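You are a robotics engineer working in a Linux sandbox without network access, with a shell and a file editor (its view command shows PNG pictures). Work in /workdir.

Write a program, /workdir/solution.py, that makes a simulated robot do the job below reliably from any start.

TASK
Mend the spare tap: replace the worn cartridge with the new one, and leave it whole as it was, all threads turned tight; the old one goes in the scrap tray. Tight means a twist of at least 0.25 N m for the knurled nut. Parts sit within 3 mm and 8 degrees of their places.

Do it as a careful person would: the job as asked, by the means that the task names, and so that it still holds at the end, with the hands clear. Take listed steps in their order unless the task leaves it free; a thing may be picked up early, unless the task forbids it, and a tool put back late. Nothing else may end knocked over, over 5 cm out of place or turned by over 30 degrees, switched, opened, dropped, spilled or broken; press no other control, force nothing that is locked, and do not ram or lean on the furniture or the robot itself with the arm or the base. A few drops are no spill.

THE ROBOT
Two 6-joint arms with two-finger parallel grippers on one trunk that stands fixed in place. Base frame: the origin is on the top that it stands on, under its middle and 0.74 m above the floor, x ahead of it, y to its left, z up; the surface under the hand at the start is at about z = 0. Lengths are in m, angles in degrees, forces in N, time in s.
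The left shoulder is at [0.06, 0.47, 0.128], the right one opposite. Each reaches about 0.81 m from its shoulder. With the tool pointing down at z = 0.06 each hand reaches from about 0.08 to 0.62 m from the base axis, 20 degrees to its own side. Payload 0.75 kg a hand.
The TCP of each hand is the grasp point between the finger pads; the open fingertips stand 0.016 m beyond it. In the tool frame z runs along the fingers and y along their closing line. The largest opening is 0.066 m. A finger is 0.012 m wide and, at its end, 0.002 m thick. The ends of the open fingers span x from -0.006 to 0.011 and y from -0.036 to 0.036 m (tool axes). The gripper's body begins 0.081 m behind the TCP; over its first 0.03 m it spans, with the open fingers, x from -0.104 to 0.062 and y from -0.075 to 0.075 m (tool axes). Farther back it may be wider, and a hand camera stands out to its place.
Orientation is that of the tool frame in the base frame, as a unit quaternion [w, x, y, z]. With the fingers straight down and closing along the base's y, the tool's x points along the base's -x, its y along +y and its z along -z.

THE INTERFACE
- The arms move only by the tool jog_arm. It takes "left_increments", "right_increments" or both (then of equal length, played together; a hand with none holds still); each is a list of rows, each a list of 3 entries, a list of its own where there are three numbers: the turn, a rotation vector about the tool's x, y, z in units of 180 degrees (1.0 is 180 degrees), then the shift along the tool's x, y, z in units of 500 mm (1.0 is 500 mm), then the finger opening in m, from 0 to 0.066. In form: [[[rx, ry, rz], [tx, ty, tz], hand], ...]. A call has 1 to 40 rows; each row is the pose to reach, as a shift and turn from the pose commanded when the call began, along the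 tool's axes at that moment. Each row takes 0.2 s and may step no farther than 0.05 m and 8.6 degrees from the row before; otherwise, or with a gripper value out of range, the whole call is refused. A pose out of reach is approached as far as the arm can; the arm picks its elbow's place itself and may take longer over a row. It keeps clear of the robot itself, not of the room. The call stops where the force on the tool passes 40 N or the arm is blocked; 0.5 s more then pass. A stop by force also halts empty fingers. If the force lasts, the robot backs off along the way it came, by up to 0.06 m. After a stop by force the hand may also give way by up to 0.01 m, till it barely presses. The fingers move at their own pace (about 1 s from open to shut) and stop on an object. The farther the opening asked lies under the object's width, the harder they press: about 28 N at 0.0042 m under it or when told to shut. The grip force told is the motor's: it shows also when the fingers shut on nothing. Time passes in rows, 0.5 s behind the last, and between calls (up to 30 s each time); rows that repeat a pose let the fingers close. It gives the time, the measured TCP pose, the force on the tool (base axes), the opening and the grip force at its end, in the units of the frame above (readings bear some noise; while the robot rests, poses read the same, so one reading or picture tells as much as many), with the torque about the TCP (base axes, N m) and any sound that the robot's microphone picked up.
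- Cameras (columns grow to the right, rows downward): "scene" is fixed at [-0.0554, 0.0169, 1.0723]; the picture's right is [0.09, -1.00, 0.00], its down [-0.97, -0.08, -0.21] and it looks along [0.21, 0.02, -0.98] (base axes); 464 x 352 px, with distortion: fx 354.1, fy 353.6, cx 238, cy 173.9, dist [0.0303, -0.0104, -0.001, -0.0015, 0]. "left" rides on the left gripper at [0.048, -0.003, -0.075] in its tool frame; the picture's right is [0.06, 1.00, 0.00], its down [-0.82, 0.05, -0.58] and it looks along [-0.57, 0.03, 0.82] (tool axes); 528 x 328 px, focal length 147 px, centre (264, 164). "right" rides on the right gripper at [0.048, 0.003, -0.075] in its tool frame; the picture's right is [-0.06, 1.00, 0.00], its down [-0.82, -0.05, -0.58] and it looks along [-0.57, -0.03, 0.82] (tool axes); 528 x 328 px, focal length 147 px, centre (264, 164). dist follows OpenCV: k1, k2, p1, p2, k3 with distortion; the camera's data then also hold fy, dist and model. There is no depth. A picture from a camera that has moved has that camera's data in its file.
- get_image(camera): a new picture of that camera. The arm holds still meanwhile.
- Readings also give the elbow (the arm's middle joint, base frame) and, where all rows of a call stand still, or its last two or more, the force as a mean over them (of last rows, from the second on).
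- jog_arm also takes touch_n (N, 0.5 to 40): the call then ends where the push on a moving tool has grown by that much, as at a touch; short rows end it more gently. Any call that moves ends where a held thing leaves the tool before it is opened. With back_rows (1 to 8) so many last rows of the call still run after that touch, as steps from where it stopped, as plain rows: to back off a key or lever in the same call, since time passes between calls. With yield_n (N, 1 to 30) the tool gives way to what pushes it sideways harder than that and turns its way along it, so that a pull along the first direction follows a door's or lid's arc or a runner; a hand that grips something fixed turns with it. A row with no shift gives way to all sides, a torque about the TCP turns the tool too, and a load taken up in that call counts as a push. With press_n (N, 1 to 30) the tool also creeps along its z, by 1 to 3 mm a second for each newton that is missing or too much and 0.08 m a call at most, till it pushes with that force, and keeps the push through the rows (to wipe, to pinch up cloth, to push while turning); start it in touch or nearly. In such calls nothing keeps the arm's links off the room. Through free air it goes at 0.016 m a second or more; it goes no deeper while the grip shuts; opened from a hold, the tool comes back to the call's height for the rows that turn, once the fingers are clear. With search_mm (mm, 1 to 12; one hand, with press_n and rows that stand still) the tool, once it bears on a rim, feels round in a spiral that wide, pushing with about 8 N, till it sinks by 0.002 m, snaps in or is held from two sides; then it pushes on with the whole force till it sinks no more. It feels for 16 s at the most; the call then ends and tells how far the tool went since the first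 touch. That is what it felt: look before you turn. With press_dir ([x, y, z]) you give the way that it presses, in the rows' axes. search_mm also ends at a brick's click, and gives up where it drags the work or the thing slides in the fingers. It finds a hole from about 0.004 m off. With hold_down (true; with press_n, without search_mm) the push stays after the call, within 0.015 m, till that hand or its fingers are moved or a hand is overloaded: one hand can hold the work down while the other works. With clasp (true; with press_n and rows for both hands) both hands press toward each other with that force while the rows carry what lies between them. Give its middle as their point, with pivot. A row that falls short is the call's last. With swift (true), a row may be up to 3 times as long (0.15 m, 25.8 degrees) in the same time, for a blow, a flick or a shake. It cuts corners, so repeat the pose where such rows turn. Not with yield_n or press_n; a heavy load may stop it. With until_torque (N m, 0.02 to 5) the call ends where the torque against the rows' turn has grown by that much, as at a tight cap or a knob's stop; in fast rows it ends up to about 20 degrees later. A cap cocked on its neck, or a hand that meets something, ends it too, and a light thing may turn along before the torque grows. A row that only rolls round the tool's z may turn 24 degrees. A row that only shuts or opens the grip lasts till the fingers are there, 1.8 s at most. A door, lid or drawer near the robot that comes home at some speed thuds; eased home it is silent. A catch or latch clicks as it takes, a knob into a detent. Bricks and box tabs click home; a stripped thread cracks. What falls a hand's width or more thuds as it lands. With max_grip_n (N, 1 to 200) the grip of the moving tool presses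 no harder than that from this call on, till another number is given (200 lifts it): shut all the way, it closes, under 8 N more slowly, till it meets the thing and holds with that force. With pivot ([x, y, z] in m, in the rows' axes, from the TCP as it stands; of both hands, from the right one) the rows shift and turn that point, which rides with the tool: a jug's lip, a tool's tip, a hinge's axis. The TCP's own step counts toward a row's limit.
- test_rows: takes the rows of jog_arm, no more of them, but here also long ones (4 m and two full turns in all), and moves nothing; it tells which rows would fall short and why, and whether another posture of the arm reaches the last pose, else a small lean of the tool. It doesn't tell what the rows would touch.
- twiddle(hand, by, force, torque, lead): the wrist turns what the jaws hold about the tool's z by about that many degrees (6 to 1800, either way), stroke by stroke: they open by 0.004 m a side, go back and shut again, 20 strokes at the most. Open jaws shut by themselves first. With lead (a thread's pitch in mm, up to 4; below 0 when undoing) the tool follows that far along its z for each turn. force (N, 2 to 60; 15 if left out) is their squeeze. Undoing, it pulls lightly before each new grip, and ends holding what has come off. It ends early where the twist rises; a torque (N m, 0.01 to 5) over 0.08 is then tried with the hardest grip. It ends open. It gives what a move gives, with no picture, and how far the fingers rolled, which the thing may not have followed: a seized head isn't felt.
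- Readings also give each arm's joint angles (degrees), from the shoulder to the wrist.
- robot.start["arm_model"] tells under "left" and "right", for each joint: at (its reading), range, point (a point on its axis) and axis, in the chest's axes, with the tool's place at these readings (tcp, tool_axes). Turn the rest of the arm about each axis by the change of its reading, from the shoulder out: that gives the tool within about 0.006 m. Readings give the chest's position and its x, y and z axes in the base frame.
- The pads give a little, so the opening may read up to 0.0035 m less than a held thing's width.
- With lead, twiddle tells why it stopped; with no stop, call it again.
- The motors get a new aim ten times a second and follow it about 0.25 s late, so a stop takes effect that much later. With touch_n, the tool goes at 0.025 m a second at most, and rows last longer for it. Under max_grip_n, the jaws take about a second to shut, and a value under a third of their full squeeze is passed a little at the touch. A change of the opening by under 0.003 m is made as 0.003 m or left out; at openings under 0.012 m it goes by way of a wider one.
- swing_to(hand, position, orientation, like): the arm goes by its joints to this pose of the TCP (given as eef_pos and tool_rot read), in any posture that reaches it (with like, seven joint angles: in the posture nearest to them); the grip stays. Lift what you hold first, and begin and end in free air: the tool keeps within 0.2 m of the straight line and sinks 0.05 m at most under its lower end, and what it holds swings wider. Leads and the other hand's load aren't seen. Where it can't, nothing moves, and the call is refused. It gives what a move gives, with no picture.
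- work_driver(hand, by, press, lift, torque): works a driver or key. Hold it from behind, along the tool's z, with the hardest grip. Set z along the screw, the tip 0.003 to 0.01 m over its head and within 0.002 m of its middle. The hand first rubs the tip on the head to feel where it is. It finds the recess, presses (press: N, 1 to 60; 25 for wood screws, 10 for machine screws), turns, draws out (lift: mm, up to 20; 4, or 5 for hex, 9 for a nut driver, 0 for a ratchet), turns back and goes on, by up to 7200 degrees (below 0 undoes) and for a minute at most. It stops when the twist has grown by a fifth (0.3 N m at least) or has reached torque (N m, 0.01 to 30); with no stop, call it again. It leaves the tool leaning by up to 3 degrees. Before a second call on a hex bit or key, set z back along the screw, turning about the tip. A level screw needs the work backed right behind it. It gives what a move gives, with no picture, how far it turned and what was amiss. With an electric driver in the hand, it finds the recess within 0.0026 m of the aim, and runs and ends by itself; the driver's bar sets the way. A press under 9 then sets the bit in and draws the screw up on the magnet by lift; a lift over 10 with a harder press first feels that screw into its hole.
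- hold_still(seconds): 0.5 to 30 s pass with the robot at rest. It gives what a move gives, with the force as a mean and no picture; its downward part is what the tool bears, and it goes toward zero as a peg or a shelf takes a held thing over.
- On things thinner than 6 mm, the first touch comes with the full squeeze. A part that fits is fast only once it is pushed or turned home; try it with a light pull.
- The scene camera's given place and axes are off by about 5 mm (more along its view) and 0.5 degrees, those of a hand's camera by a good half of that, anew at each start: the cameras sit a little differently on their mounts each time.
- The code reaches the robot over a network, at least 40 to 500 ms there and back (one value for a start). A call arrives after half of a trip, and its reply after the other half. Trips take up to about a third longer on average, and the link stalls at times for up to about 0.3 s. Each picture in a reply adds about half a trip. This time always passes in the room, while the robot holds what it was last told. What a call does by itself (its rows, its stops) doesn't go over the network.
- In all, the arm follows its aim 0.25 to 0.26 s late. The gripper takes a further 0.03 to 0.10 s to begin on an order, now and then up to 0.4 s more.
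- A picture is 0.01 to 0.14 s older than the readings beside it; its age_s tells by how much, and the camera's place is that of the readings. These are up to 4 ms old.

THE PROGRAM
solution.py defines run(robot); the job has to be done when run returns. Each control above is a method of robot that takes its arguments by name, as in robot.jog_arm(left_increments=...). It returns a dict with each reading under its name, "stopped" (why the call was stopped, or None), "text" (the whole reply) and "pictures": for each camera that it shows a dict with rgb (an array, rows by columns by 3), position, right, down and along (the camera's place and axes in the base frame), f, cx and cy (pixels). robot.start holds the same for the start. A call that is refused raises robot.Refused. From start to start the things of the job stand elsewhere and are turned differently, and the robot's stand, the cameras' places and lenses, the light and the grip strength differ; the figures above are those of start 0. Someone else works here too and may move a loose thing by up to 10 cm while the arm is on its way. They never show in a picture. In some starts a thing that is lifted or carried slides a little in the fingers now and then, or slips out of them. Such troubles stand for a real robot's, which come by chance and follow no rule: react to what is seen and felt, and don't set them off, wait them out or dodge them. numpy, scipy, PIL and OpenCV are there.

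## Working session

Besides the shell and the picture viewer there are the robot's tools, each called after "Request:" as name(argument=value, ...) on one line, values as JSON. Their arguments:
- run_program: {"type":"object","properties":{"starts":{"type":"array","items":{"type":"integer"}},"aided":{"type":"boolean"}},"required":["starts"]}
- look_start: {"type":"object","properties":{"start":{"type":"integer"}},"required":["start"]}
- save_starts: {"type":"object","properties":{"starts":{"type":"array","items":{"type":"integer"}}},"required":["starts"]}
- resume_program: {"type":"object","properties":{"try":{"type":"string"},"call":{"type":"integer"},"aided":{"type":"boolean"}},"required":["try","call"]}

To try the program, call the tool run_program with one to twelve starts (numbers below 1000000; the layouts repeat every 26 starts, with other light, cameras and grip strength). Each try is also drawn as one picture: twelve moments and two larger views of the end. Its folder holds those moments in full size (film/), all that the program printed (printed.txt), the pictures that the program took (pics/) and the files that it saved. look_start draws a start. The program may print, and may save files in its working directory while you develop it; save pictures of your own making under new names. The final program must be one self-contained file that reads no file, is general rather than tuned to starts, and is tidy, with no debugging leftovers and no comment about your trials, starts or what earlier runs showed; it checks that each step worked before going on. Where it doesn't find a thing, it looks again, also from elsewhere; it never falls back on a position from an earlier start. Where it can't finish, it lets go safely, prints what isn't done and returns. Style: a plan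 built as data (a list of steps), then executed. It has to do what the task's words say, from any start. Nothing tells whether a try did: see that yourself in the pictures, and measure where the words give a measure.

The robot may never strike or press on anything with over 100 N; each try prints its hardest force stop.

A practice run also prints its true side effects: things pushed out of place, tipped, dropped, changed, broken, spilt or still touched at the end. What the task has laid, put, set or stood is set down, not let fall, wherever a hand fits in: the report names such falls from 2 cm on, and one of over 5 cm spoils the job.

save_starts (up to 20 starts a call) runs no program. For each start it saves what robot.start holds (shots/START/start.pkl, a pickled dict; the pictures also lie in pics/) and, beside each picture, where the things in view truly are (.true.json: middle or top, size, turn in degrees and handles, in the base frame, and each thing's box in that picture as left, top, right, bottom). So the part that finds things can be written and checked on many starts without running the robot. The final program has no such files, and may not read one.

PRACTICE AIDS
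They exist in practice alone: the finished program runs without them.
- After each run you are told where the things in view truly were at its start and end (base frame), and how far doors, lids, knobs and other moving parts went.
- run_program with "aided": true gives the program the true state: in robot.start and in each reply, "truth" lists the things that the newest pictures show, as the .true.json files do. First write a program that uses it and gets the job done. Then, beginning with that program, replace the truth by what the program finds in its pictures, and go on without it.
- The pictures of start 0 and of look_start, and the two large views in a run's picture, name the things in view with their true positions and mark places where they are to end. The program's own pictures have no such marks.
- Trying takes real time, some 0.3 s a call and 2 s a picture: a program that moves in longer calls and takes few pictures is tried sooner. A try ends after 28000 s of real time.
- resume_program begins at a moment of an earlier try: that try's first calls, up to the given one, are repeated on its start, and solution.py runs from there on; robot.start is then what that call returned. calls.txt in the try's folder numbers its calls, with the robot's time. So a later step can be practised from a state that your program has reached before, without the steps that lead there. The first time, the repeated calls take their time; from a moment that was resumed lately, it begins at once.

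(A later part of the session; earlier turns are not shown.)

```bash
cd /workdir && sed -n 476,771p src/f_job.py
```

```text
    # -------------------------------------------- setting down

    def release(self, arm, height=HOVER):
        arm.ease()
        part, arm.part = arm.part, None
        top = carried(arm.pose @ arm.hold, corners_of(part.solids))[:, 2].max()
        arm.grip(opening_for(arm.span + .001))
        if part is HANDLE and tilt_of(arm.pose @ arm.hold) > 20:  # a finger is beside or under the lever
            arm.move(arm.pose @ shift(z=-.04), pace=.004)
        arm.rise(max(height, arm.height + .02), top + TIPS - arm.height)

    def set_down(self, arm, place, rest):
        """Sets the held part at place, by touch; there it is to tip into the pose rest."""
        part, target = arm.part, place @ inverse(arm.hold)
        arm.travel(shift(z=APPROACH) @ target)
        self.look(arm)
        target = raised(target, max((place @ inverse(arm.hold))[2, 3], TIPS))
        if not arm.lower(target, .02) or arm.height > target[2, 3] + .012:
            arm.rise(arm.height + APPROACH, 0)
            self.bare &= np.linalg.norm((TABLE - place[:3, 3])[..., :2], axis=-1) > .025
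            raise Trouble(f'the {part.name} does not come to rest where it should')
        self.leave(part, shift(*(arm.pose @ arm.hold - place)[:2, 3]) @ rest)
        self.release(arm, max(arm.height + APPROACH, part.height + .04))

    def can_set(self, arm, place, relief, tightness):
        tool = place @ inverse(arm.hold)
        return (arm.reaches(tool) and arm.reaches(shift(z=APPROACH) @ tool)
                and relief.tightness(*arm.outlines(tool, opening_for(arm.span))) <= tightness)

    def free_places(self, arm, spots, relief, tightness):
        """The ways in which the held part can be set on these spots: its pose as it leaves the fingers, and at rest."""
        for place, rest in placings(arm.part, arm.hold):
            tips = carried(place @ inverse(arm.hold), blades(opening_for(arm.span)))
            outline = np.vstack([carried(rest, corners_of(arm.part.solids)), tips[tips[:, 2] < .04]])
            free = (shift(*spot) for spot in spots
                    if relief.room[shadow(outline + spot) > 0].min() > .008 - .004 * tightness)
            ways = ((there @ place, there @ rest) for there in free
                    if self.can_set(arm, there @ place, relief, tightness))
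            yield from islice(ways, 0, 60, 5)

    def parking(self, arm, taker):
        """Where to set the held part, near the tap, so that taker (if any) can take it and get it further; or None."""
        part, relief = arm.part, Relief(self.things(), self.bare)
        stage, radius = righting(part, arm.hold).stage - (taker is arm), part.waists[0].width / 2
        out, offset = np.linalg.norm((TABLE - arm.shoulder)[..., :2], axis=-1), TABLE - self.tap[:3, 3]
        away = np.linalg.norm(offset, axis=-1)
        handy = (out > .25) & (out < (.5 if taker is arm else .6)) & (TABLE[..., 0] < .46) & (abs(TABLE[..., 1]) < .43)
        handy &= (away > .135) & (relief.room > max(radius, .015)) & (np.indices(away.shape) % 2 == 0).all(0)
        cramped, behind = np.clip(radius + .03 - relief.room, 0, None), np.clip(-.03 - offset[..., 0], 0, None)
        spots = TABLE[handy][np.argsort((away + 8 * cramped + 2 * behind)[handy])]
        for tightness in range(3):
            for place, rest in self.free_places(arm, spots, relief, tightness):
                if not taker or any(way[1] <= tightness for way in self.feasible(taker, part, rest, relief, stage)):
                    return place, rest
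        return None

    def park(self, taker):
        """Sets what is held on a free spot of the table."""
        arm = self.holder
        for outlooks, hand in ((), taker), (((.3, .15, 0), (.35, .29, 0), (.3, .4, 0)), taker), ((), None):
            self.map_table(arm, outlooks)
            if placing := self.parking(arm, hand):
                return self.set_down(arm, *placing)
        raise Trouble(f'there is no room for the {arm.part.name}')

    # -------------------------------------------- taking apart

    def get(self, arm, part):
        """Takes the topmost part from the tap, or from where it has fallen."""
        if part.name in self.places:
            self.fetch(arm, part)
        elif not self.holder:
            self.see_tap(arm, *self.approach(arm, part))
            seat = self.mounted[-1].seat
            place = self.pull(arm, part, self.tap @ shift(z=seat))
            if part is RING:
                arm.level = place[2, 3] - seat

    def take_off(self, part):
        if self.mounted[-1] is NUT is part:
            self.undo_nut()
        self.get(self.main, part)
        self.park(self.main)

    def around_nut(self, arm):
        self.see_tap(arm)
        arm.opening = OPEN
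        if arm.lower(self.tap @ shift(z=NUT.seat + .013 + PAD[2]) @ pointing_down()):
            arm.rise(HOVER)
            raise Trouble('the fingers met something on their way to the nut')

    def grip_nut(self, arm, angle):
        """Takes a new grip on the nut, with the wrist wound to this angle."""
        if arm.opening < OPEN:
            arm.grip(OPEN)
        arm.wind(angle)
        arm.grip(0.)
        if abs(arm.width - NUT.grip.width + .001) > .003:
            self.leave_nut(arm)
            raise Trouble('the fingers did not get the nut')

    def leave_nut(self, arm):
        arm.grip(OPEN)
        arm.wind(0)
        arm.rise(HOVER)

    def undo_nut(self):
        arm = self.main
        self.around_nut(arm)
        for _ in range(5):
            self.grip_nut(arm, STROKE / 2)
            arm.roll(-STROKE, -PITCH * STROKE / 360)
        self.leave_nut(arm)
        self.mounted[-1], self.turned = LOOSE_NUT, 0

    def scrap(self):
        arm = self.right
        tray = self.find_tray()
        self.get(arm, WORN)
        self.obtain(arm, WORN)
        relief, outward = Relief(self.things(), self.bare), unit((tray[:3, 3] - arm.shoulder) * [1, 1, 0])
        ways = [shift(*tray[:2, 3] + outward[:2] * further, .004) @ turn(UP * heading(outward)) @ place
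                for place, _ in placings(WORN, arm.hold) for further in (0, .012, .024)]
        place = min(ways, key=lambda way: sum(not self.can_set(arm, way, relief, tightness) for tightness in range(3)))
        self.set_down(arm, place, place)
        tray, sight = self.find_tray(), self.find_loose(arm, WORN, self.places[WORN.name])
        if not sight or np.linalg.norm((middle_of(WORN, sight.fits[0].pose) - tray[:3, 3])[:2]) > .045:
            raise Trouble('the worn cartridge is not in the scrap tray')
        self.leave(WORN, sight.fits[0].pose)

    # -------------------------------------------- rebuilding

    def seated(self, arm, part, stretched):
        """Measures the held part and the tap under it; gives the tool's pose with that part on its seat."""
        view, model, top = self.look(arm), tap_model(self.mounted), carried(self.tap, UP * .14)
        rise = .004 if arm.level is None else .0004
        if stretched:
            found = fit_tap(view, self.tap, self.mounted, .012, rise=rise)
        else:
            found = view.fit(view.slide(self.tap, model, .006).pose, model, [.003, .003, rise / 4, .5, .5, 1], top)
        if found.support < SURE:
            arm.rise(HOVER, 0)
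            self.see_tap(arm, *self.approach(arm, part))
            raise Trouble('the tap is not where it was')
        self.tap = shift(*carried(found.pose, UP * .14) - top) @ self.tap
        return self.tap @ shift(z=part.seat) @ inverse(arm.hold)

    def aim(self, arm, part):
        """Brings the held part over the tap, looking on the way down. A stretched arm's lean is measured anew."""
        stretched = self.approach(arm, part)[1] > 12
        arm.travel(raised(self.tap @ inverse(arm.hold), CRUISE if part is NEW else HOVER))
        target = self.seated(arm, part, stretched)
        if stretched or arm.lower(shift(z=part.entry + .01) @ target):
            return target
        return self.seated(arm, part, False)

    def seat(self, arm, part, target):
        """Feels the held part down to its seat; tells whether it got there."""
        def home():
            return arm.height < target[2, 3] + part.slack

        if not arm.lower(shift(z=part.entry) @ target):
            arm.lower(target, .007, .002)
        if not home() and part in (NEW, LOOSE_NUT, HANDLE) and arm.height < target[2, 3] + part.entry + .008:
            arm.press(8., search_mm=6 if part is NEW else 4)
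            for yaw in (4, -8, 12, -16, 8) if part.keyed else ():
                if not home():
                    arm.ease()
                    arm.move(turn(UP * yaw, (arm.pose @ arm.hold)[:3, 3]) @ arm.pose)
                    arm.lower(target, .007, 0.)
        return home() and apart(arm.pose, target) < .009

    def put_on(self, part):
        arm = self.left if part is NEW else self.main
        if self.mounted[-1:] != [part]:
            self.obtain(arm, part)
            for nudge in NUDGES:
                if self.seat(arm, part, self.aim(arm, part) @ shift(*nudge * (2 if part is NEW else 1))):
                    break
                arm.rise(HOVER, part.entry / 2)
            else:
                self.park(arm)
                self.resting.discard(part.name)
                raise Trouble(f'the {part.name} does not go on')
            self.mounted.append(part)
            self.release(arm)
        if not self.is_seated(arm, part):
            self.places[self.mounted.pop().name] = self.tap
            raise Trouble(f'the {part.name} is not on its seat')

    def is_seated(self, arm, part):
        """Looks whether the topmost part is on its seat."""
        try:
            view = self.see_tap(arm, *self.approach(arm, part))
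        except Trouble:
            return False
        seat, model = self.tap @ shift(z=part.seat), only(tap_model(self.mounted), part.solids[0].name)
        if part is WASHER:
            return has_washer(view, seat, self.tap)
        found = view.fit(self.tap, model, [.0007] * 3 + [.1, .1, 3], carried(self.tap, UP * .15), reaches=(2, 1.5))
        return found.support > SURE and (part is not HANDLE or lever_is_right(view, seat))

    def do_up_nut(self):
        arm = self.main
        self.around_nut(arm)
        for _ in range(9):
            self.grip_nut(arm, -STROKE / 2)
            start = arm.rolled(arm.reading)
            snug = arm.roll(STROKE, PITCH * STROKE / 360, until_torque=.12)
            self.turned += arm.rolled(arm.reading) - start
            if snug and self.tighten(arm, TIGHT if self.turned > THREAD else TIGHT / 2):
                break
        else:
            self.leave_nut(arm)
            raise Trouble('the knurled nut does not get tight')
        self.leave_nut(arm)
        if self.turned <= THREAD:
            self.undo_nut()
            raise Trouble('the knurled nut has jammed on its thread')
        self.mounted[-1] = NUT

    def tighten(self, arm, twist):
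        """Turns the nut on by small steps; tells whether the twist got there."""
        self.grip_nut(arm, -60)
        for _ in range(25):
            arm.play([turn(UP * 3)] * 2)
            if arm.twist > twist:
                return True
        return False

    def snap_dome(self):
        arm = self.main
        arm.grip(.03)
        self.see_tap(arm)
        heard = ''
        if arm.lower(self.tap @ shift(z=DOME.seat + DOME.height + TIPS) @ pointing_down() @ shift(-PAD[0]), .006):
            for force in 15, 20, 25, 30, 30:
                if 'snap' not in heard:
                    arm.press(force)
                    heard += arm.reply['text']
        arm.ease()
        arm.rise(HOVER)
        if 'snap' not in heard:
            raise Trouble('the dome cover does not snap home')

    # -------------------------------------------- going through the plan

    def attempt(self, step):
        """Carries out a step, anew after each mishap; tells whether it is done."""
        for _ in range(12):
            try:
                step.action(self, *step.arguments)
                return True
            except (Trouble, self.refusal, ValueError, IndexError, cv2.error) as trouble:
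                print(f'{step.words}: {trouble}')
                if isinstance(trouble, Slip):
                    self.places[trouble.part.name] = trouble.place
        return False

    def stand_back(self):
        """Puts down what is still held and takes both hands clear."""
        self.attempt(Step('put down what is held', lambda job: job.holder and job.park(job.holder)))
        for arm in self.left, self.right:
            self.attempt(Step('stand back', Job.clear, [arm]))


Step = namedtuple('Step', 'words action arguments', defaults=((),))
PLAN = [Step('find the tap', Job.find_tap),
        Step('find the leaflet', Job.find_leaflet),
        Step('note how the table looks', Job.note_table),
        Step('look for room on the table', Job.map_table),
        Step('take off the mixer handle', Job.take_off, [HANDLE]),
        Step('take off the dome cover', Job.take_off, [DOME]),
        Step('take off the limiter ring', Job.take_off, [RING]),
        Step('undo the knurled nut', Job.undo_nut),
        Step('take off the knurled nut', Job.take_off, [NUT]),
        Step('take off the thrust washer', Job.take_off, [WASHER]),
        Step('find the new cartridge', Job.find_new),
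        Step('put the worn cartridge in the scrap tray', Job.scrap),
        Step('put in the new cartridge', Job.put_on, [NEW]),
        Step('put on the thrust washer', Job.put_on, [WASHER]),
        Step('put on the knurled nut', Job.put_on, [LOOSE_NUT]),
        Step('turn the knurled nut tight', Job.do_up_nut),
        Step('put on the limiter ring', Job.put_on, [RING]),
        Step('put on the dome cover', Job.put_on, [DOME]),
        Step('push the dome cover home', Job.snap_dome),
        Step('put on the mixer handle', Job.put_on, [HANDLE])]


def run(robot):
    job = Job(robot)
    left = list(PLAN)
    while left and job.attempt(left[0]):
        left.pop(0)
    job.stand_back()
    print('Not done: ' + '; '.join(step.words for step in left) if left else 'The tap is mended.')
```

```bash
cd /workdir && cat src/d_arm.py src/e_grasps.py
```

```text
# ---------------------------------------------------------------- arms

OPEN = .066
TOUCH = 5.5  # N: more than the joints' friction shows
TUG = 11.
CRUISE = .24
APPROACH = .05  # from how far over a grasp the hand comes straight down
ELBOW_ROOM = .1  # how far the elbow may swing out behind the shoulder


class Arm:
    """One arm with its hand and camera.

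    The hand truly leans against what the motors read, and the camera sits a little off its given
    place. Both are measured in pictures, and pose is the reading with that lean put right.
    """

    def __init__(self, robot, side):
        start = robot.start
        self.robot, self.side = robot, side
        self.outward = 1 if side == 'left' else -1
        model = start['arm_model'][side]
        self.shoulder = np.add(start['chest position'], model['point'][1])
        joints = [model['point'][k] for k in (1, 3, 5)] + [model['tcp']]
        self.lengths = np.linalg.norm(np.diff(joints, axis=0), axis=1)
        self.lean, self.leaning = np.eye(3), True
        self.opening = OPEN
        self.part = self.hold = self.span = None  # what it holds, that part's pose in the tool, and its width
        self.ready = False  # whether that part is held as it is needed
        self.level = None  # the height at which this arm has felt the tap to stand
        self.note(start)
        view = View(start['pictures'][side])
        view.camera = self.given_mount = inverse(self.reading) @ view.camera
        model = fingers(self.width)
        found = view.fit(view.slide(np.eye(4), model, .007).pose, model, [.0025] * 3 + [.3] * 3,
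                         view.camera[:3, 3], np.eye(4), (5, 3, 2, 1.5))
        self.mount = inverse(found.pose) @ self.given_mount

    def note(self, reply):
        w, x, y, z = reply[f'{self.side}_tool_rot']
        self.reading = pose(Rotation.from_quat([x, y, z, w]).as_matrix(), reply[f'{self.side}_eef_pos'])
        self.width = reply[f'{self.side}_width']
        self.force = np.array(reply[f'{self.side}_force'])
        self.twist = reply[f'{self.side}_ft_torque'][2]
        self.reply = reply

    @property
    def pose(self):
        return pose(self.lean @ self.reading[:3, :3], self.reading[:3, 3])

    @property
    def height(self):
        return self.reading[2, 3]

    def look(self):
        view = View(self.robot.get_image(camera=self.side)['pictures'][self.side])
        self.reading = view.camera @ inverse(self.given_mount)
        view.camera = self.pose @ self.mount
        view.hide(self.pose, fingers(self.width))
        return view

    def rows(self, changes):
        rows = [[(turn_of(change) / 180).tolist(), (change[:3, 3] * 2).tolist(), self.opening] for change in changes]
        return {f'{self.side}_increments': rows}

    def changes(self, targets):
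        return [inverse(self.reading) @ pose(self.lean.T @ target[:3, :3], target[:3, 3]) for target in targets]

    def play(self, changes, **options):
        """Runs rows, given as changes of the tool frame; tells whether they were stopped."""
        self.note(self.robot.jog_arm(**self.rows(changes), **options))
        stopped = self.reply['stopped'] or ''
        if self.part and self.reply[f'{self.side}_grip_force'] < 5:
            self.note(self.robot.hold_still(seconds=1))
        if self.part and (self.width < self.span - .004 or 'left the tool' in stopped):
            slip, self.part = Slip(self.part, self.pose @ self.hold), None
            self.grip(OPEN)
            raise slip
        return bool(stopped)

    def joints(self, place):
        """Where the elbow and the wrist are with the tool at place."""
        upper, fore, hand = self.lengths
        way = carried(place, -UP * hand) - self.shoulder
        span = np.linalg.norm(way)
        along = min((span ** 2 + upper ** 2 - fore ** 2) / (2 * span), upper)
        elbow = way * along / span + unit(UP - way * way[2] / span ** 2) * math.sqrt(upper ** 2 - along ** 2)
        return self.shoulder + elbow, self.shoulder + way

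    def shortfall(self, place):
        """The level direction in which a pose has to give if it stretches or folds the arm too far; else None."""
        elbow, wrist = self.joints(place)
        out = unit((wrist - self.shoulder) * [1, 1, 0])
        if np.linalg.norm(wrist - self.shoulder) > sum(self.lengths[:2]) - .012:
            return -out
        if (self.shoulder - elbow) @ out > ELBOW_ROOM or unit(wrist - elbow) @ place[:3, 2] < -.5:
            return out
        return None

    def within(self, place):
        """The nearest pose to place that neither stretches nor folds the arm too far."""
        for _ in range(100):
            if (way := self.shortfall(place)) is None:
                break
            place = shift(*way * .005) @ place
        return place

    def hinge(self, place):
        """The axis round which the wrist is bent; its length is the sine of the bend."""
        elbow, wrist = self.joints(place)
        return np.cross(unit(wrist - elbow), place[:3, 2])

    def rolled(self, place):
        return math.degrees(math.atan2(*self.hinge(place) @ place[:3, :2]))

    def reaches(self, place):
        """Whether a pose leaves all joints clear of their ends, and the wrist bent the usual way."""
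        across = unit(np.cross(UP, self.joints(place)[1] - self.shoulder))
        return self.shortfall(place) is None and self.hinge(place) @ across > .2 and abs(self.rolled(place)) < 165

    def above(self, place):
        """Where the tool is clear of the table over place; a hand that cannot lean so up there is straightened."""
        high = raised(place, max(CRUISE, place[2, 3]))
        lean = lean_of(high @ turn((180, 0, 0)))
        for share in 0, .25, .5, .75, 1:
            tool = self.within(turn(lean * share, high[:3, 3]) @ high)
            if self.reaches(tool):
                break
        return tool

    def outlines(self, tool, *openings):
        """The points of the fingers, and those of the hand and forearm, on the way down to this pose."""
        hover = shift(z=APPROACH) @ tool
        top = self.above(hover)
        way = [tool, shift(z=APPROACH / 2) @ tool] + [between(hover, top, share) for share in (0, .2, .4, .6, .8)]
        tips = np.vstack([PAD] + [blades(opening) for opening in openings])
        forearms = np.array([np.linspace(*self.joints(place), 12) for place in way])
        return (np.vstack([carried(place, tips) for place in way]),
                np.vstack([carried(place, HAND) for place in way]
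                          + [(forearms[..., None, :] + circle(.035, -.035)[::8]).reshape(-1, 3)]))

    def move(self, *waypoints, pace=.03, **options):
        """Goes straight from waypoint to waypoint, by at most pace a row."""
        targets = [self.pose]
        for waypoint in waypoints:
            start = targets[-1]
            change = inverse(start) @ waypoint
            count = math.ceil(max(np.linalg.norm(change[:3, 3]) / pace, np.linalg.norm(turn_of(change)) / 8, 1))
            targets += [between(start, waypoint, (row + 1) / count) for row in range(count)]
        changes = [np.eye(4)] + self.changes(targets[1:])
        return any(self.play([inverse(changes[first]) @ change for change in changes[first + 1:first + 41]], **options)
                   for first in range(0, len(changes) - 1, 40))

    def travel(self, target, wary=False):
        """Goes over everything on the table and comes down to target; the joints' slack is then taken up."""
        first, last = self.above(self.pose), self.above(shift(z=.012) @ target)
        middle = min((between(first, last, .5) @ turn(UP * roll) for roll in (0, 180)),
                     key=lambda place: abs(self.rolled(first) + self.rolled(last) - 2 * self.rolled(place)))
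        way = [first, self.within(middle), last]
        if apart(self.pose, target) < .04 and np.linalg.norm(turn_of(target @ inverse(self.pose))) < 30:
            way = [shift(z=max(self.height - target[2, 3], .012)) @ target]
        stopped = self.move(*way) or self.move(target, **({'touch_n': 12} if wary else {}))
        miss = inverse(target) @ self.pose
        if stopped or np.linalg.norm(miss[:3, 3]) > .025 or np.linalg.norm(turn_of(miss)) > 9:
            raise Trouble(f'the {self.side} arm did not get to where it was sent')

    def grip(self, opening):
        self.opening = opening
        self.play([np.eye(4)])

    def lower(self, target, feel=0., play=.05):
        """Sinks to target, or by up to feel beyond it; tells whether something held the tool up.

        The last stretch is steered from the wrist, whose joints have the least slack, by at most play.
        """
        steered = np.zeros(3)
        for _ in range(70):
            now, left = self.pose, self.height - target[2, 3] + feel
            if left <= .001:
                return False
            miss, roll = (target - now)[:3, 3] * [.7, .7, 0], turn_of(target @ inverse(now)) * .7
            miss = np.clip(steered + miss, -play, play) - steered
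            steered += miss
            if left > .02 + feel and play > .01:
                aim = shift(*miss - UP * min((left - feel) / 3, .012)) @ turn(roll, now[:3, 3]) @ now
            else:
                swing = np.degrees(np.cross(now[:3, 2], miss) / self.lengths[2])
                aim = (shift(z=-np.clip(left / 2, .0015, .003)) @ turn(swing, carried(now, -UP * self.lengths[2]))
                       @ turn(UP * roll[2] * (play > .01), now[:3, 3]) @ now)
            if self.move(aim) or self.force[2] > TOUCH:
                return True
        raise Trouble(f'the {self.side} arm does not get down')

    def rise(self, height, clear=.02):
        """Goes straight up to a height, steering till it has risen by clear; tells whether it came free."""
        start = self.pose
        for _ in range(8):
            if self.height < start[2, 3] + clear:
                self.move(shift(*(start - self.pose)[:2, 3] * .7, .007) @ self.pose)
                if self.force[2] < -TUG:
                    return False
        return not self.move(raised(start, height), pace=.012)

    def ease(self):
        """Takes the push off the tool."""
        for _ in range(8):
            if self.force[2] > TOUCH:
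                self.move(shift(z=np.clip(self.force[2] / 6000, .0015, .004)) @ self.pose)

    def press(self, force, **options):
        """Pushes straight down."""
        self.play([np.eye(4)] * 3, press_n=force, press_dir=(-self.pose[2, :3]).tolist(), **options)

    def roll(self, degrees, advance=0., pace=8., **options):
        """Rolls the tool about its own axis, and shifts it along that axis."""
        count = max(math.ceil(abs(degrees) / pace), 1)
        return self.play([shift(z=advance * share) @ turn(UP * degrees * share)
                          for share in np.arange(1, count + 1) / count], **options)

    def wind(self, angle):
        """Rolls the wrist to this angle from the middle of its range."""
        self.roll(angle - self.rolled(self.reading), pace=23.)

    def straighten(self, place):
        """Takes the hand's lean from a thing that must stand upright; gives that thing's pose put right."""
        correction = turn(lean_of(place), self.reading[:3, 3])
        self.lean = correction[:3, :3] @ self.lean
        self.leaning = np.linalg.norm(lean_of(place)) > 1.5
        return correction @ place



# ---------------------------------------------------------------- grasps
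# The fingers' closing line stays level. A hand that leans one way to take a part and the other way to set
# it down gives it a quarter turn: so a part that has fallen over is stood up again.

READY, UPRIGHT, ON_SIDE, OVERTURNED = range(4)  # how far a grasp gets a part; ready: held as it is needed
PITCHES = 0, -20, 20, -35, 40, 50
PITCH_RANGE = -35, 55  # beyond these the hand would meet the table

Grasp = namedtuple('Grasp', 'stage yaw pitch grip')
Righting = namedtuple('Righting', 'stage pitch lacking')


def holding(point, yaw=0., pitch=0.):
    """The tool's pose with its pads on a point."""
    return shift(*point) @ pointing_down(yaw, pitch) @ shift(*-PAD)


def opening_for(width):
    return min(width + .02, OPEN)


def is_lying(place):
    return 45 < tilt_of(place) < 155


def rests_alike(first, second):
    return first[:3, 2] @ second[:3, 2] > .7


def is_low(part, place):
    """Whether a part is taken with the fingertips on the ground."""
    return part.height < .05 and tilt_of(place) < 45


def tool_for(part, place, grasp):
    """The tool's pose for a grasp. Its yaw counts from a lying part's axis, or from a lever or rib."""
    facing = heading(place[:3, 2]) if is_lying(place) else heading(place[:3, 0]) * part.keyed
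    if is_low(part, place):
        point = middle_of(part, place) + UP * (TIPS - PAD[2] - part.height / 2)
    else:
        point = carried(place, UP * grasp.grip.height)
    return holding(point, facing + grasp.yaw, grasp.pitch)


def pinched(hold, grip):
    """A part's pose in the tool once the fingers have brought its axis into the plane between them."""
    middle, axis = carried(hold, UP * grip.height), hold[:3, 2]
    return shift(y=-middle[1]) @ turn(np.degrees(np.cross(axis, unit(axis * [1, 0, 1]))), middle) @ hold


def righting(part, hold):
    """How a held part is best set down: how it then rests, the hand's pitch, and how far it has to tip by itself."""
    tilt = math.degrees(math.atan2(-hold[0, 2], -hold[2, 2]))
    ways = []
    for stage, goal in (UPRIGHT, 0), (ON_SIDE, 90), (ON_SIDE, -90), (OVERTURNED, 180):
        wanted = wrapped(tilt - goal)
        pitch = np.clip(wanted, *PITCH_RANGE)
        if abs(wanted - pitch) < (42 if part is HANDLE and stage == UPRIGHT else 21):
            ways.append(Righting(stage, pitch, wanted - pitch))
    return min(ways, key=lambda way: (way.stage * (part is not WORN), abs(way.pitch + way.lacking)))


def grasps(part, place, usual):
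    """The grasps for a resting part, each with its cost; usual is the yaw and pitch that it needs at the tap."""
    tilt = tilt_of(place)
    yaws = (0, 180) if is_lying(place) else range(-180, 180, 15)
    if part is HANDLE and not is_lying(place):
        yaws = (90, -90) if tilt > 90 else (0, 30, -30, 150, -150, 180)
    options = []
    for yaw, pitch, waist in product(yaws, {*PITCHES, usual[1]}, part.waists if is_lying(place) else part.waists[:1]):
        grasp = Grasp(READY, yaw, pitch, waist)
        hold = inverse(tool_for(part, place, grasp)) @ place
        stage, _, lacking = righting(part, hold)
        if part is HANDLE and tilt > 45 and hold[2, 2] < -.2:  # a finger would come down on the lever
            continue
        if tilt < 10 and pitch == usual[1] and (yaw == usual[0] or not part.keyed):
            grasp = grasp._replace(grip=part.grip)
        elif part is not WORN:
            grasp = grasp._replace(stage=stage)
        cost = 70 * grasp.stage + abs(lacking) + abs(pitch) / 3 + abs(yaw) / 15 + 20 * part.waists.index(waist)
        options.append((cost, grasp))
    return sorted(options)


def placings(part, hold):
    """The ways to set a held part on the origin: its pose as it leaves the fingers, and at rest."""
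    stage, pitch, lacking = righting(part, hold)
    turned = pose(hold[:3, :3])
    first = -heading((pointing_down(0, pitch) @ turned)[:3, 0]) if stage == UPRIGHT and part.keyed else 0
    for yaw in sorted(range(-180, 180, 30), key=abs):
        yield [laid(part, pointing_down(first + yaw, lean) @ turned, np.zeros(3)) for lean in (pitch, pitch + lacking)]
```

```bash
cd /workdir && grep -n "TRUNK" -B1 -A3 src/b_models.py | head -40; grep -n "def likely_poses" -A45 src/c_vision.py; grep -n "class Relief" -A50 src/*.py | cut -d- -f3- | head -70
```

```text
131-LEAFLET[-1] = LEAFLET[-1]._replace(edges=[Edge(PAPER, CARD)])
132:TRUNK = [Solid('trunk', cylinder(.045, 0, .07)), Solid('trunk', cylinder(.025, .07, .3))]
133-
134-
135-def middle_of(part, place):
372:def likely_poses(view, spots, part, reach):
373-    """The poses, the likeliest first, in which a part may have come to rest within reach of one of these spots."""
374-    extent = np.linalg.norm(corners_of(part.solids) - UP * part.height / 2, axis=1).max()
375-    turns = round(extent * view.focal / view.camera[2, 3])
376-    fits = []
377-    for rest in part.rests:
378-        yaws = [0] if abs(rest[2, 2]) > .99 and part is not HANDLE else np.arange(turns) * 360 / turns
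379-        slid = [[view.slide(laid(part, turn(UP * yaw) @ rest, spot), ribless(part), reach) for yaw in yaws]
380-                for spot in spots]
381-        starts = [ranked(Fit(score + streaks(view, place, part), place) for score, place in turned) for turned in slid]
382-        for _, place in ranked(fit for turned in starts for fit in turned[:4])[:4 + len(spots) // 3]:
383-            fits.append(best(fit_part(view, along_sight(view, place, rise), part) for rise in (-.005, 0, .005)))
384-    marks = [[0, 0, 0], [0, 0, .04], [-.06 * (part is HANDLE), 0, 0]]
385-    distinct = []
386-    for fit in ranked(fits):
387-        if all(abs(carried(fit.pose, marks) - carried(other.pose, marks)).max() > .01 for other in distinct):
388-            distinct.append(fit)
389-    return distinct
390-
391-
392-def fit_held(view, tool, hold, part, fresh):
393-    """Fits the pose of a part in the fingers, which centre it along their closing line.
394-
395-    A fresh hold may be off across the fingers; later the part can only have slid down or swung.
396-    """
397-    def fitted(changes, spread):
398-        starts = [view.slide(change @ hold, part.solids, 0) for change in changes]
399-        return best(view.fit(place, part.solids, spread + [4 if part.keyed else .01], PAD, reaches=(2, 1.5, 1.5))
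400-                    for _, place in ranked(starts)[:4])
401-
402-    view = copy.copy(view)
403-    view.camera = inverse(tool) @ view.camera
404-    if fresh:
405-        depths = np.arange(-.006, .0061, .002) if part is NEW else [0]
406-        return fitted([shift(x, 0, z) for x in np.arange(-.005, .0051, .001) for z in depths],
407-                      [.001, .0003, .001 if part is NEW else .0002, .3, 2 if part is NEW else .3])
408-    firm = fitted([np.eye(4)], [.0005, .0003, .0002, .3, .3])
409-    overlap = TIPS - carried(hold, corners_of(part.solids))[:, 2].min()
410-    moved = fitted([shift(*-slid * tool[2, :3]) @ turn((0, swing, 0), PAD)
411-                    for slid in np.arange(0, np.clip(overlap, .001, .025), .0015) for swing in range(-16, 17, 4)],
412-                   [.0003, .0003, .001, .3, 1.5])
413-    return moved if moved.support > firm.support + .12 else firm
414-
415-
416-def has_washer(view, place, tap):
417-    """Whether the dark grey washer lies at place: a cartridge's top is as light as its stem, or far bluer."""
src/c_vision.py:249:class Relief:
    """How high things stand on the table. What is neither known nor bare is taken to be no higher than a basket."""
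    MARGINS = .015, .006, 0, -.009

    def __init__(self, things, bare):
        known = np.zeros(bare.shape, np.float32)
        known[:, [0, -1]] = known[-1] = 1
        for place, solids in things:
            for solid in placed(place, solids):
                known = np.maximum(known, shadow(solid.corners) * np.float32(solid.corners[:, 2].max()))
        self.room = cv2.distanceTransform((bare & (known == 0)).astype(np.uint8), cv2.DIST_L2, 5) * CELL
        self.near, feared = grown(known, .009), np.maximum(known, np.float32(.08) * ~bare)
        self.maps = [(grown(known, margin / 3) - .007, grown(feared, margin) - .003) for margin in self.MARGINS]

    def tightness(self, *outlines):
        """How many of the margins are not kept by the points of the fingers and those of the rest of the arm."""
        cells = [cells_under(points) for points in outlines]
        return sum(any((heights[under] > points[:, 2]).any() for heights, under, points in zip(maps, cells, outlines))
                   for maps in self.maps)

    def crowding(self, points, ground):
        """The share of these points that have a known thing close beside them which stands above the ground."""
        return np.mean(self.near[cells_under(points)] > np.maximum(points[:, 2] - .003, ground + .008))


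def footprint(size, yaw=0.):
    """A turned rectangle as a mask with the table's grid."""
    span = np.arange(-44, 45) * CELL
    local = carried(turn(-UP * yaw), np.stack(np.meshgrid(span, span, [0], indexing='ij'), -1)[:, :, 0])
    return (abs(local[..., :2]) <= np.divide(size, 2)).all(-1).astype(float)


def fit_tap(view, guess, mounted, reach, yaws=(0,), rise=.004):
    """Fits the tap: first its plate, then its top, whose offset from the plate tells its lean."""
    model = tap_model(mounted)
    plate, top = only(model, 'plate'), only(model[:3]) + model[3:]
    place = best(view.slide(guess @ turn(UP * yaw), plate, reach) for yaw in yaws).pose
    place = view.fit(place, plate, [.01, .01, rise / 4, .3, .3, 5], place[:3, 3], reaches=(4, 3, 2)).pose
    fits = []
    for start in place, shift(z=-rise) @ place, shift(z=rise) @ place:
        aside = (view.slide(start, top, min(reach, .016)).pose - start)[:3, 3]
        leaning = turn(np.degrees(np.cross(UP, aside) / .14), start[:3, 3]) @ start
        fits.append(view.fit(leaning, model, [.01, .01, rise / 4, 4, 4, 4], carried(place, UP * .14)))
    return best(fits)


def fit_leaflet(view, tap):
    """Fits the leaflet, which stands behind the tap."""
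    card = LEAFLET[-1:]
    starts = [view.slide(standing(tap[:3, 3] + [x, y, 0], yaw), card, .028)
              for x in (.1, .15, .2) for y in np.arange(-.15, .16, .05) for yaw in range(-21, 22, 3)]
```

```bash
cd /workdir && cat lv | head -30; grep -n "meet the robot" runs/042_start159/log.txt | head -5 | cut -c1-700; grep -c "meet the robot" runs/04[12]_start*/log.txt runs/03[789]_start*/log.txt | grep -v ":0"
```

```text
#!/bin/bash
# lv run_start keep lo hi: the log without the moves
/workdir/lg "$@" | grep -v '^ #[0-9]* [0-9]*s [lr] \|> survey\|fit_tap\|> see_tap\|> choose\|> find_loose\|> pick\|> fetch\|> obtain' | sed 's/ yaw .* lean .*//; s/\.[0-9]\([] ]\)/\1/g' | cut -c1-${W:-210}
431:  #288 375s r [ 182.4 -408.3   93.1] yaw 45.0 lean [ 14.3 -14.3] F [-0.4, 0.5, 2.1] Tz -0.02 w 66.0 g 0.0  ["right hand out of reach, approached as far as the arm can: row 2 (row 2: the arm would meet the robot's body; short by 0.025 m and 0.0 degrees)"]
456:  #296 388s r [ 183.5 -409.3   92.0] yaw 45.1 lean [ 14.4 -14.0] F [-0.5, -0.2, 1.8] Tz -0.06 w 66.0 g 0.1  ["right hand out of reach, approached as far as the arm can: row 2 (row 2: the arm would meet the robot's body; short by 0.015 m and 0.0 degrees)"]
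497:  #314 414s r [ 179.9 -410.1  104.3] yaw -119.7 lean [ 17.4 -10.1] F [-0.2, 0.4, 1.5] Tz -0.02 w 66.0 g 0.0  ["right hand out of reach, approached as far as the arm can: row 5 (row 5: the arm would meet the robot's body; short by 0.007 m and 0.0 degrees)"]
522:  #322 434s r [ 181.8 -412.2  103.8] yaw -119.7 lean [ 17.5 -10.0] F [0.0, 0.3, 2.5] Tz -0.06 w 66.0 g 0.1  ["right hand out of reach, approached as far as the arm can: row 6 (row 6: the arm would meet the robot's body; short by 0.03 m and 0.0 degrees)"]
547:  #330 454s r [ 181.6 -411.4  104.1] yaw -120.0 lean [ 17.5 -10.0] F [-0.4, 0.2, 2.0] Tz -0.02 w 66.0 g 0.0  ["right hand out of reach, approached as far as the arm can: row 6 (row 6: the arm would meet the robot's body; short by 0.029 m and 0.0 degrees)"]
runs/042_start158/log.txt:6
runs/042_start159/log.txt:10
runs/037_start116/log.txt:1
runs/039_start120/log.txt:100
```

```bash
cd /workdir && grep -h "meet the robot" runs/042_start15[89]/log.txt runs/037_start116/log.txt | cut -c1-260; grep -h "meet the robot" runs/039_start120/log.txt | cut -c1-260 | awk 'NR%12==1'; grep -n "^HAND" -A4 src/*.py; grep -n "def pointing_down" -A6 src/a_head.py; grep -n "def lean_of" -A6 src/a_head.py; grep -n "lean" dev/*.py | head
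```

```text
  #161 202s l [-18.2 104.2 234.3] yaw -109.2 lean [ 6.1 -1.6] F [0.8, 3.5, -2.2] Tz -0.01 w 64.2 g 0.1  ["left hand out of reach, approached as far as the arm can: row 7 (row 7: the arm would meet the robot's body; short by 0.004 m and 1.0 degrees)"]
  #162 203s l [-18.1 103.8 234.0] yaw -109.1 lean [ 6.0 -1.6] F [-0.5, 2.4, -1.7] Tz -0.01 w 64.2 g 0.1 {'touch_n': 12} ["left hand out of reach, approached as far as the arm can: row 1 (row 1: the arm would meet the robot's body; short by 0.027 m and 1.0 degr
  #169 222s l [-17.9 104.3 233.3] yaw -110.2 lean [ 5.9 -2.1] F [0.9, 3.4, -1.8] Tz 0.04 w 64.2 g 0.1  ["left hand out of reach, approached as far as the arm can: row 7 (row 7: the arm would meet the robot's body; short by 0.003 m and 1.0 degrees)"]
  #170 223s l [-17.9 104.1 233.5] yaw -110.2 lean [ 5.9 -2.1] F [0.0, 2.3, -0.6] Tz 0.0 w 64.2 g 0.0 {'touch_n': 12} ["left hand out of reach, approached as far as the arm can: row 1 (row 1: the arm would meet the robot's body; short by 0.027 m and 1.0 degrees
  #178 246s l [-19.6  85.0 116.0] yaw -113.5 lean [18.6 -8.2] F [0.1, 0.3, 2.4] Tz -0.03 w 64.2 g 0.0 {'touch_n': 12} ["left hand out of reach, approached as far as the arm can: row 5 (row 5: the arm would meet the robot's body; short by 0.018 m and 0.0 degree
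  #186 270s l [-16.9  84.6 115.6] yaw -114.7 lean [18.3 -8.7] F [1.1, -0.8, 1.6] Tz -0.02 w 64.2 g 0.1 {'touch_n': 12} ["left hand out of reach, approached as far as the arm can: row 5 (row 5: the arm would meet the robot's body; short by 0.02 m and 0.0 degree
  #288 375s r [ 182.4 -408.3   93.1] yaw 45.0 lean [ 14.3 -14.3] F [-0.4, 0.5, 2.1] Tz -0.02 w 66.0 g 0.0  ["right hand out of reach, approached as far as the arm can: row 2 (row 2: the arm would meet the robot's body; short by 0.025 m and 0.0 degrees)"]
  #296 388s r [ 183.5 -409.3   92.0] yaw 45.1 lean [ 14.4 -14.0] F [-0.5, -0.2, 1.8] Tz -0.06 w 66.0 g 0.1  ["right hand out of reach, approached as far as the arm can: row 2 (row 2: the arm would meet the robot's body; short by 0.015 m and 0.0 degrees)"]
  #314 414s r [ 179.9 -410.1  104.3] yaw -119.7 lean [ 17.4 -10.1] F [-0.2, 0.4, 1.5] Tz -0.02 w 66.0 g 0.0  ["right hand out of reach, approached as far as the arm can: row 5 (row 5: the arm would meet the robot's body; short by 0.007 m and 0.0 degrees)"]
  #322 434s r [ 181.8 -412.2  103.8] yaw -119.7 lean [ 17.5 -10.0] F [0.0, 0.3, 2.5] Tz -0.06 w 66.0 g 0.1  ["right hand out of reach, approached as far as the arm can: row 6 (row 6: the arm would meet the robot's body; short by 0.03 m and 0.0 degrees)"]
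  #330 454s r [ 181.6 -411.4  104.1] yaw -120.0 lean [ 17.5 -10.0] F [-0.4, 0.2, 2.0] Tz -0.02 w 66.0 g 0.0  ["right hand out of reach, approached as far as the arm can: row 6 (row 6: the arm would meet the robot's body; short by 0.029 m and 0.0 degrees)"]
  #338 474s r [ 181.5 -412.0  103.9] yaw -120.0 lean [ 17.5 -10.1] F [0.0, 0.1, 0.4] Tz -0.04 w 66.0 g 0.0  ["right hand out of reach, approached as far as the arm can: row 6 (row 6: the arm would meet the robot's body; short by 0.03 m and 0.0 degrees)"]
  #346 493s r [ 179.6 -410.4  104.4] yaw -120.0 lean [ 17.5 -10.1] F [-0.4, 0.2, 1.2] Tz 0.01 w 66.0 g 0.0  ["right hand out of reach, approached as far as the arm can: row 5 (row 5: the arm would meet the robot's body; short by 0.006 m and 0.0 degrees)"]
  #354 513s r [ 179.9 -412.5  103.4] yaw -120.4 lean [ 17.4 -10.2] F [0.9, 1.0, 1.8] Tz -0.03 w 66.0 g 0.1  ["right hand out of reach, approached as far as the arm can: row 6 (row 6: the arm would meet the robot's body; short by 0.028 m and 0.0 degrees)"]
  #362 533s r [ 180.2 -410.0  104.6] yaw -120.0 lean [17.3 -9.8] F [-0.8, -0.2, 1.3] Tz -0.02 w 66.0 g 0.1  ["right hand out of reach, approached as far as the arm can: row 5 (row 5: the arm would meet the robot's body; short by 0.007 m and 0.0 degrees)"]
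  #370 552s r [ 179.8 -410.0  104.4] yaw -119.9 lean [17.5 -9.8] F [-0.1, 0.6, 1.4] Tz 0.01 w 66.0 g 0.0  ["right hand out of reach, approached as far as the arm can: row 5 (row 5: the arm would meet the robot's body; short by 0.007 m and 0.0 degrees)"]
  #550 758s r [ 114.3 -338.7  103.1] yaw 165.2 lean [ -5.1 -19.5] F [-0.3, -0.4, 5.1] Tz 0.07 w 66.1 g 0.0  ["right hand out of reach, approached as far as the arm can: row 5 (row 5: the arm would meet the robot's body; short by 0.008 m and 0.0 degrees)"]
  #637 878s l [195.9 375.0  47.6] yaw 98.0 lean [ 0.0 -0.1] F [-0.2, -0.9, 1.7] Tz 0.0 w 53.1 g 0.1  ["left hand out of reach, approached as far as the arm can: row 1 (row 1: the arm would meet the robot's body; short by 0.007 m and 0.0 degrees)"]
  #649 889s l [194.7 376.0  46.2] yaw 98.1 lean [-0.0 -0.4] F [0.0, -0.2, 1.5] Tz -0.02 w 53.1 g 0.1  ["left hand out of reach, approached as far as the arm can: row 1 (row 1: the arm would meet the robot's body; short by 0.011 m and 0.0 degrees)"]
  #661 900s l [194.9 375.9  45.2] yaw 98.1 lean [-0.1 -0.5] F [-1.2, -0.2, 0.0] Tz -0.02 w 53.1 g 0.0  ["left hand out of reach, approached as far as the arm can: row 1 (row 1: the arm would meet the robot's body; short by 0.008 m and 1.0 degrees)"]
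  #673 912s l [194.8 376.0  45.0] yaw 98.2 lean [-0.1 -0.5] F [-0.9, 0.1, 0.9] Tz 0.02 w 53.1 g 0.0  ["left hand out of reach, approached as far as the arm can: row 1 (row 1: the arm would meet the robot's body; short by 0.01 m and 0.0 degrees)"]
  #685 923s l [194.6 376.4  44.7] yaw 98.2 lean [-0.0 -0.5] F [-0.2, 0.3, 1.0] Tz -0.01 w 53.1 g 0.1  ["left hand out of reach, approached as far as the arm can: row 1 (row 1: the arm would meet the robot's body; short by 0.01 m and 1.0 degrees)"]
  #697 934s l [194.6 376.5  44.6] yaw 98.3 lean [-0.0 -0.6] F [0.0, 0.4, 0.4] Tz 0.0 w 53.1 g 0.2  ["left hand out of reach, approached as far as the arm can: row 1 (row 1: the arm would meet the robot's body; short by 0.009 m and 0.0 degrees)"]
  #709 946s l [194.6 376.5  44.5] yaw 98.3 lean [-0.0 -0.6] F [-0.4, -0.4, 1.0] Tz -0.02 w 53.1 g 0.0  ["left hand out of reach, approached as far as the arm can: row 1 (row 1: the arm would meet the robot's body; short by 0.009 m and 0.0 degrees)"]
  #721 957s l [194.6 376.6  44.5] yaw 98.3 lean [-0.0 -0.6] F [-0.8, 1.1, 0.1] Tz -0.03 w 53.1 g 0.0  ["left hand out of reach, approached as far as the arm can: row 1 (row 1: the arm would meet the robot's body; short by 0.01 m and 0.0 degrees)"]
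  #733 969s l [194.6 376.6  44.5] yaw 98.3 lean [-0.0 -0.6] F [-0.9, 0.7, -0.3] Tz -0.01 w 53.1 g 0.1  ["left hand out of reach, approached as far as the arm can: row 1 (row 1: the arm would meet the robot's body; short by 0.01 m and 0.0 degrees)"]
src/b_models.py:69:HAND = np.vstack([box(np.linspace(-.04, .045, 7), np.linspace(-.075, .075, 11), (-.08, -.11)),
src/b_models.py-70-                  box(np.linspace(-.104, .064, 12), np.linspace(-.03, .03, 5), (-.08, -.11)),
src/b_models.py-71-                  cylinder(.05, -.15, -.19)[::2]])
src/b_models.py-72-
src/b_models.py-73-
--
src/b_models.py:107:HANDLE = Part('mixer handle',
src/b_models.py-108-              [Solid('handle', cylinder(.019, 0, .022),
src/b_models.py-109-                     [Edge(ANY, None, BESIDE), rim(ANY, .019, 0, BELOW), Edge(DARK, SOCKET, BELOW)]),
src/b_models.py-110-               Solid('handle', box((-.08, -.018), (-.008, .008), (.017, .0205)), [Edge(ANY)]),
src/b_models.py-111-               Solid('handle', cylinder(.019, .018, .024), [rim(ANY, .0187, .0222), rim(ANY, .0174, .024)])],
92:def pointing_down(yaw=0., pitch=0.):
93-    """The tool's turn: fingers down, hand camera behind, fingers swung ahead by pitch."""
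94-    return turn(UP * yaw) @ turn([0, 180 - pitch, 0])
95-
96-
97-def apart(first, second):
98-    """The level distance of two poses."""
79:def lean_of(matrix):
80-    """The rotation vector that would stand a pose upright."""
81-    return unit(np.cross(matrix[:3, 2], UP)) * tilt_of(matrix)
82-
83-
84-def standing(position, yaw=0.):
85-    return shift(*position) @ turn(UP * yaw)
dev/hook.py:25:    log('  #%d %.0fs %s%s' % (a.robot.n, L['clock'], h[0], tag), P[:3, 3] * 1000, 'yaw %.1f' % yaw_of(P @ inverse(pointing_down())), 'lean', lean_of(P @ turn([180, 0, 0]))[:2], 'F', L[h + '_force'], 'Tz', L[h + '_ft_torque'][2], 'w %.1f' % (L[h + '_width'] * 1000), 'g', L[h + '_grip_force'], a.robot.kw or '', extra or '')
dev/hook.py:66:        log('     %s %.2f' % (name, r.support), P[:3, 3] * 1000, 'yaw %.1f' % yaw_of(P), 'lean', lean_of(P)[:2], *(['top', carried(P, UP * .15) * 1000, 'armlean', turn_of(pose(LAST['arm'].lean))[:2]] if name == 'fit_tap' else []))
```

```bash
cd /workdir && cat tmp/y6.py | head -60; sed -n 415,445p runs/042_start159/log.txt | cut -c1-250
```

```text
# y6 SCALE run_start n n ...: pictures; outlooks with their masks
exec(open('/workdir/tmp/jb.py').read())
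N=dict(PARTS,loose=LOOSE_NUT)
def unpack(b):
    b=np.unpackbits(b)
    if len(b)>90000: return b[:TABLE[...,0].size].reshape(TABLE.shape[:2]).astype(bool)
    out=np.zeros(TABLE.shape[:2],bool); out[:194,20:420]=b[:194*400].reshape(194,400); return out
def job_at(v,s,d):
    job=Job(Rob(s)); st=v.d['state']
    for k in 'tap leaflet places resting failures'.split(): setattr(job,k,st[k])
    job.mounted=[N[n] for n in st['mounted']]; job.main=getattr(job,st['main'])
    job.bare=unpack(st['bare'])
    for h in 'left','right':
        a=getattr(job,h); a.__dict__.update(st[h]); a.part=N.get(a.part)
    for o,(pic,camera,hidden) in pickle.load(open(d+'before.pkl','rb')).items():
        b=View(pic); b.camera=camera; b.hidden=hidden; b.rgb=pic['rgb']; job.before[o]=b
    return job
def surveys(d):
    out={}; part=None
    for l in open(d+'log.txt'):
        m=re.match(r'\s+> survey ?(.*)',l)
        if m: part=m.group(1).strip()
        m=re.match(r'\s+< survey (\(.*\)) at (\d+)',l)
        if m and part: out[int(m.group(2))]=(eval(m.group(1)),PARTS[part])
    return out
def masked(d,n):
    v=load(d+'v%03d.pkl'%n); job=job_at(v,int(d.split('start')[1][:-1]),d); o,part=surveys(d)[n]
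    job.leave_out(v,part); v.keep_changes(job.before[o],part is NEW); return v,job,o,part
def shown(v,title='',s=1,name=None):
    im=((v.rgb/255.)**.7*255); im=np.where(v.hidden[...,None]>0,im*.6+[0,0,50],im).astype(np.uint8)[:220]; im=cv2.resize(im,None,fx=s,fy=s,interpolation=cv2.INTER_CUBIC)
    for t in v.d['truth'] or []:
        if t['name']==name and 'centre' in t: cv2.circle(im,tuple(np.rint(v.project(np.eye(4),[t['centre']])[0][0]*s).astype(int)),int(22*s),(0,255,0),1)
    cv2.putText(im,title,(3,14),0,.5,(0,255,255),1); return im
if __name__=='__main__':
  ims=[]; s=float(sys.argv[1])
  for a in sys.argv[2:]:
    if '_' in a: d='/workdir/runs/%s/'%a.replace('_','_start'); S=surveys(d); continue
    n=int(a)
    if n in S: v,job,o,part=masked(d,n); ims.append(shown(v,a,s,part.name))
    else: v=load(d+'v%03d.pkl'%n); v.hidden[:]=0; ims.append(shown(v,a,s))
  grid(ims,int(1700/528/s))
   < survey (0.22, -0.3) at 283
     likely knurled nut 14 spots 1.2s: 0.73 [ 165.6 -416.5    9.7] t0; 0.71 [ 169.8 -414.9   20.3] t1; 0.61 [ 169.1 -415.1   19.7] t91; 0.58 [ 172.2 -414.3   29.6] t89; 0.51 [ 171.1 -411.5   19.9] t94
   > find_loose right knurled nut
  #284 370s r [ 203.6 -395.5  238.4] yaw 26.9 lean [  9.1 -18.1] F [2.3, 0.5, 1.0] Tz 0.03 w 66.0 g 0.0  
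  #285 372s r [ 201.3 -398.5  118.0] yaw 27.0 lean [  8.6 -17.5] F [0.0, -0.1, 1.4] Tz -0.02 w 66.0 g 0.1  
  #286 look tap [200, -23, 67] y-71.0 t0; new [101, 158, 41] y-96.0 t0; handle [293, -220, 12] y-118.0 t0; nut [177, -403, 13] y16.0 t0; cover [276, -165, 24] y-88.0 t0; tray [139, -219, 13] y-101.0 t0
     likely knurled nut 1 spots 0.6s: 0.70 [ 179.3 -411.2   10.1] t0; 0.52 [ 180.8 -413.1   19.3] t179; 0.50 [ 184.5 -415.5   25.0] t89; 0.47 [ 185.3 -414.5   25.1] t92
     fit_loose 0.74 [ 163.7 -418.4   -8.3] yaw -0.6 lean [-0.4  0.3]
     fit_loose 0.51 [ 170.7 -413.8   38.3] yaw 7.1 lean [  11.0 -178.5]
     fit_loose 0.56 [ 188.4 -420.2   24.8] yaw 153.7 lean [39.7 80.1]
     fit_loose 0.59 [ 165.2 -409.5   25.6] yaw -20.4 lean [-32.2 -86.9]
   < find_loose 0.72 [ 179.3 -411.2   10.1] t0; 0.53 [ 185.3 -414.5   25.1] t92; 0.53 [ 184.5 -415.5   25.0] t89; 0.51 [ 180.8 -413.1   19.3] t179
   > pick knurled nut
   > choose knurled nut
   < choose (Grasp(stage=1, yaw=45, pitch=-20, grip=Grip(height=0.0125, width=0.047)), 0)
  #287 374s r [ 185.0 -407.0  115.6] yaw 44.7 lean [ 14.3 -14.3] F [2.3, -0.1, -0.1] Tz -0.01 w 66.0 g 0.0  
  #288 375s r [ 182.4 -408.3   93.1] yaw 45.0 lean [ 14.3 -14.3] F [-0.4, 0.5, 2.1] Tz -0.02 w 66.0 g 0.0  ["right hand out of reach, approached as far as the arm can: row 2 (row 2: the arm would meet the robot's body; short by 0.025 m and 0.0 degree
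!! take off the knurled nut: the right arm did not get to where it was sent
   > fetch right knurled nut
   > survey knurled nut
  #289 378s r [ 298.3 -301.0  277.5] yaw 0.5 lean [  1.4 -18.4] F [-2.4, -1.3, -2.4] Tz -0.01 w 66.0 g 0.0  
  #290 379s r [ 301.7 -298.5  273.1] yaw -0.5 lean [  0.8 -18.0] F [1.7, 0.4, 2.1] Tz 0.03 w 66.0 g 0.0  
  #291 look tap [200, -23, 67] y-71.0 t0; new [101, 158, 41] y-96.0 t0; washer [228, -13, 143] y-71.0 t0; ring [135, -114, 4] y-89.0 t0; handle [293, -220, 12] y-118.0 t0; nut [177, -403, 13] y16.0 t0; cover [276, -165, 24] y-88.0 t0; worn [227, -13,
   < survey (0.22, -0.3) at 291
     likely knurled nut 15 spots 1.3s: 0.70 [ 165.5 -416.0    9.8] t1; 0.63 [ 171.8 -414.1   29.7] t89; 0.58 [ 173.7 -411.0   29.8] t91; 0.56 [ 170.4 -411.7   19.4] t93; 0.54 [ 174.2 -410.4   30.4] t92
   > find_loose right knurled nut
  #292 383s r [ 203.6 -395.1  239.1] yaw 26.9 lean [  8.8 -18.4] F [1.7, 1.8, 1.3] Tz 0.02 w 66.0 g 0.1  
  #293 384s r [ 201.8 -399.2  117.2] yaw 27.1 lean [  8.8 -17.3] F [0.0, -0.3, 2.5] Tz -0.01 w 66.0 g 0.1  
  #294 look tap [200, -23, 67] y-71.0 t0; new [101, 158, 41] y-96.0 t0; handle [293, -220, 12] y-118.0 t0; nut [177, -403, 13] y16.0 t0; cover [276, -165, 24] y-88.0 t0; tray [139, -219, 13] y-101.0 t0
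     likely knurled nut 1 spots 0.6s: 0.66 [ 180.3 -412.7   18.9] t1; 0.53 [ 180.3 -413.1   16.9] t180; 0.51 [ 176.6 -415.0   25.2] t92; 0.46 [ 183.6 -416.0   20.5] t91; 0.46 [ 184.1 -415.0   24.9] t88
     fit_loose 0.68 [ 166.5 -415.1    0.0] yaw -0.6 lean [-0.8  0.9]
```

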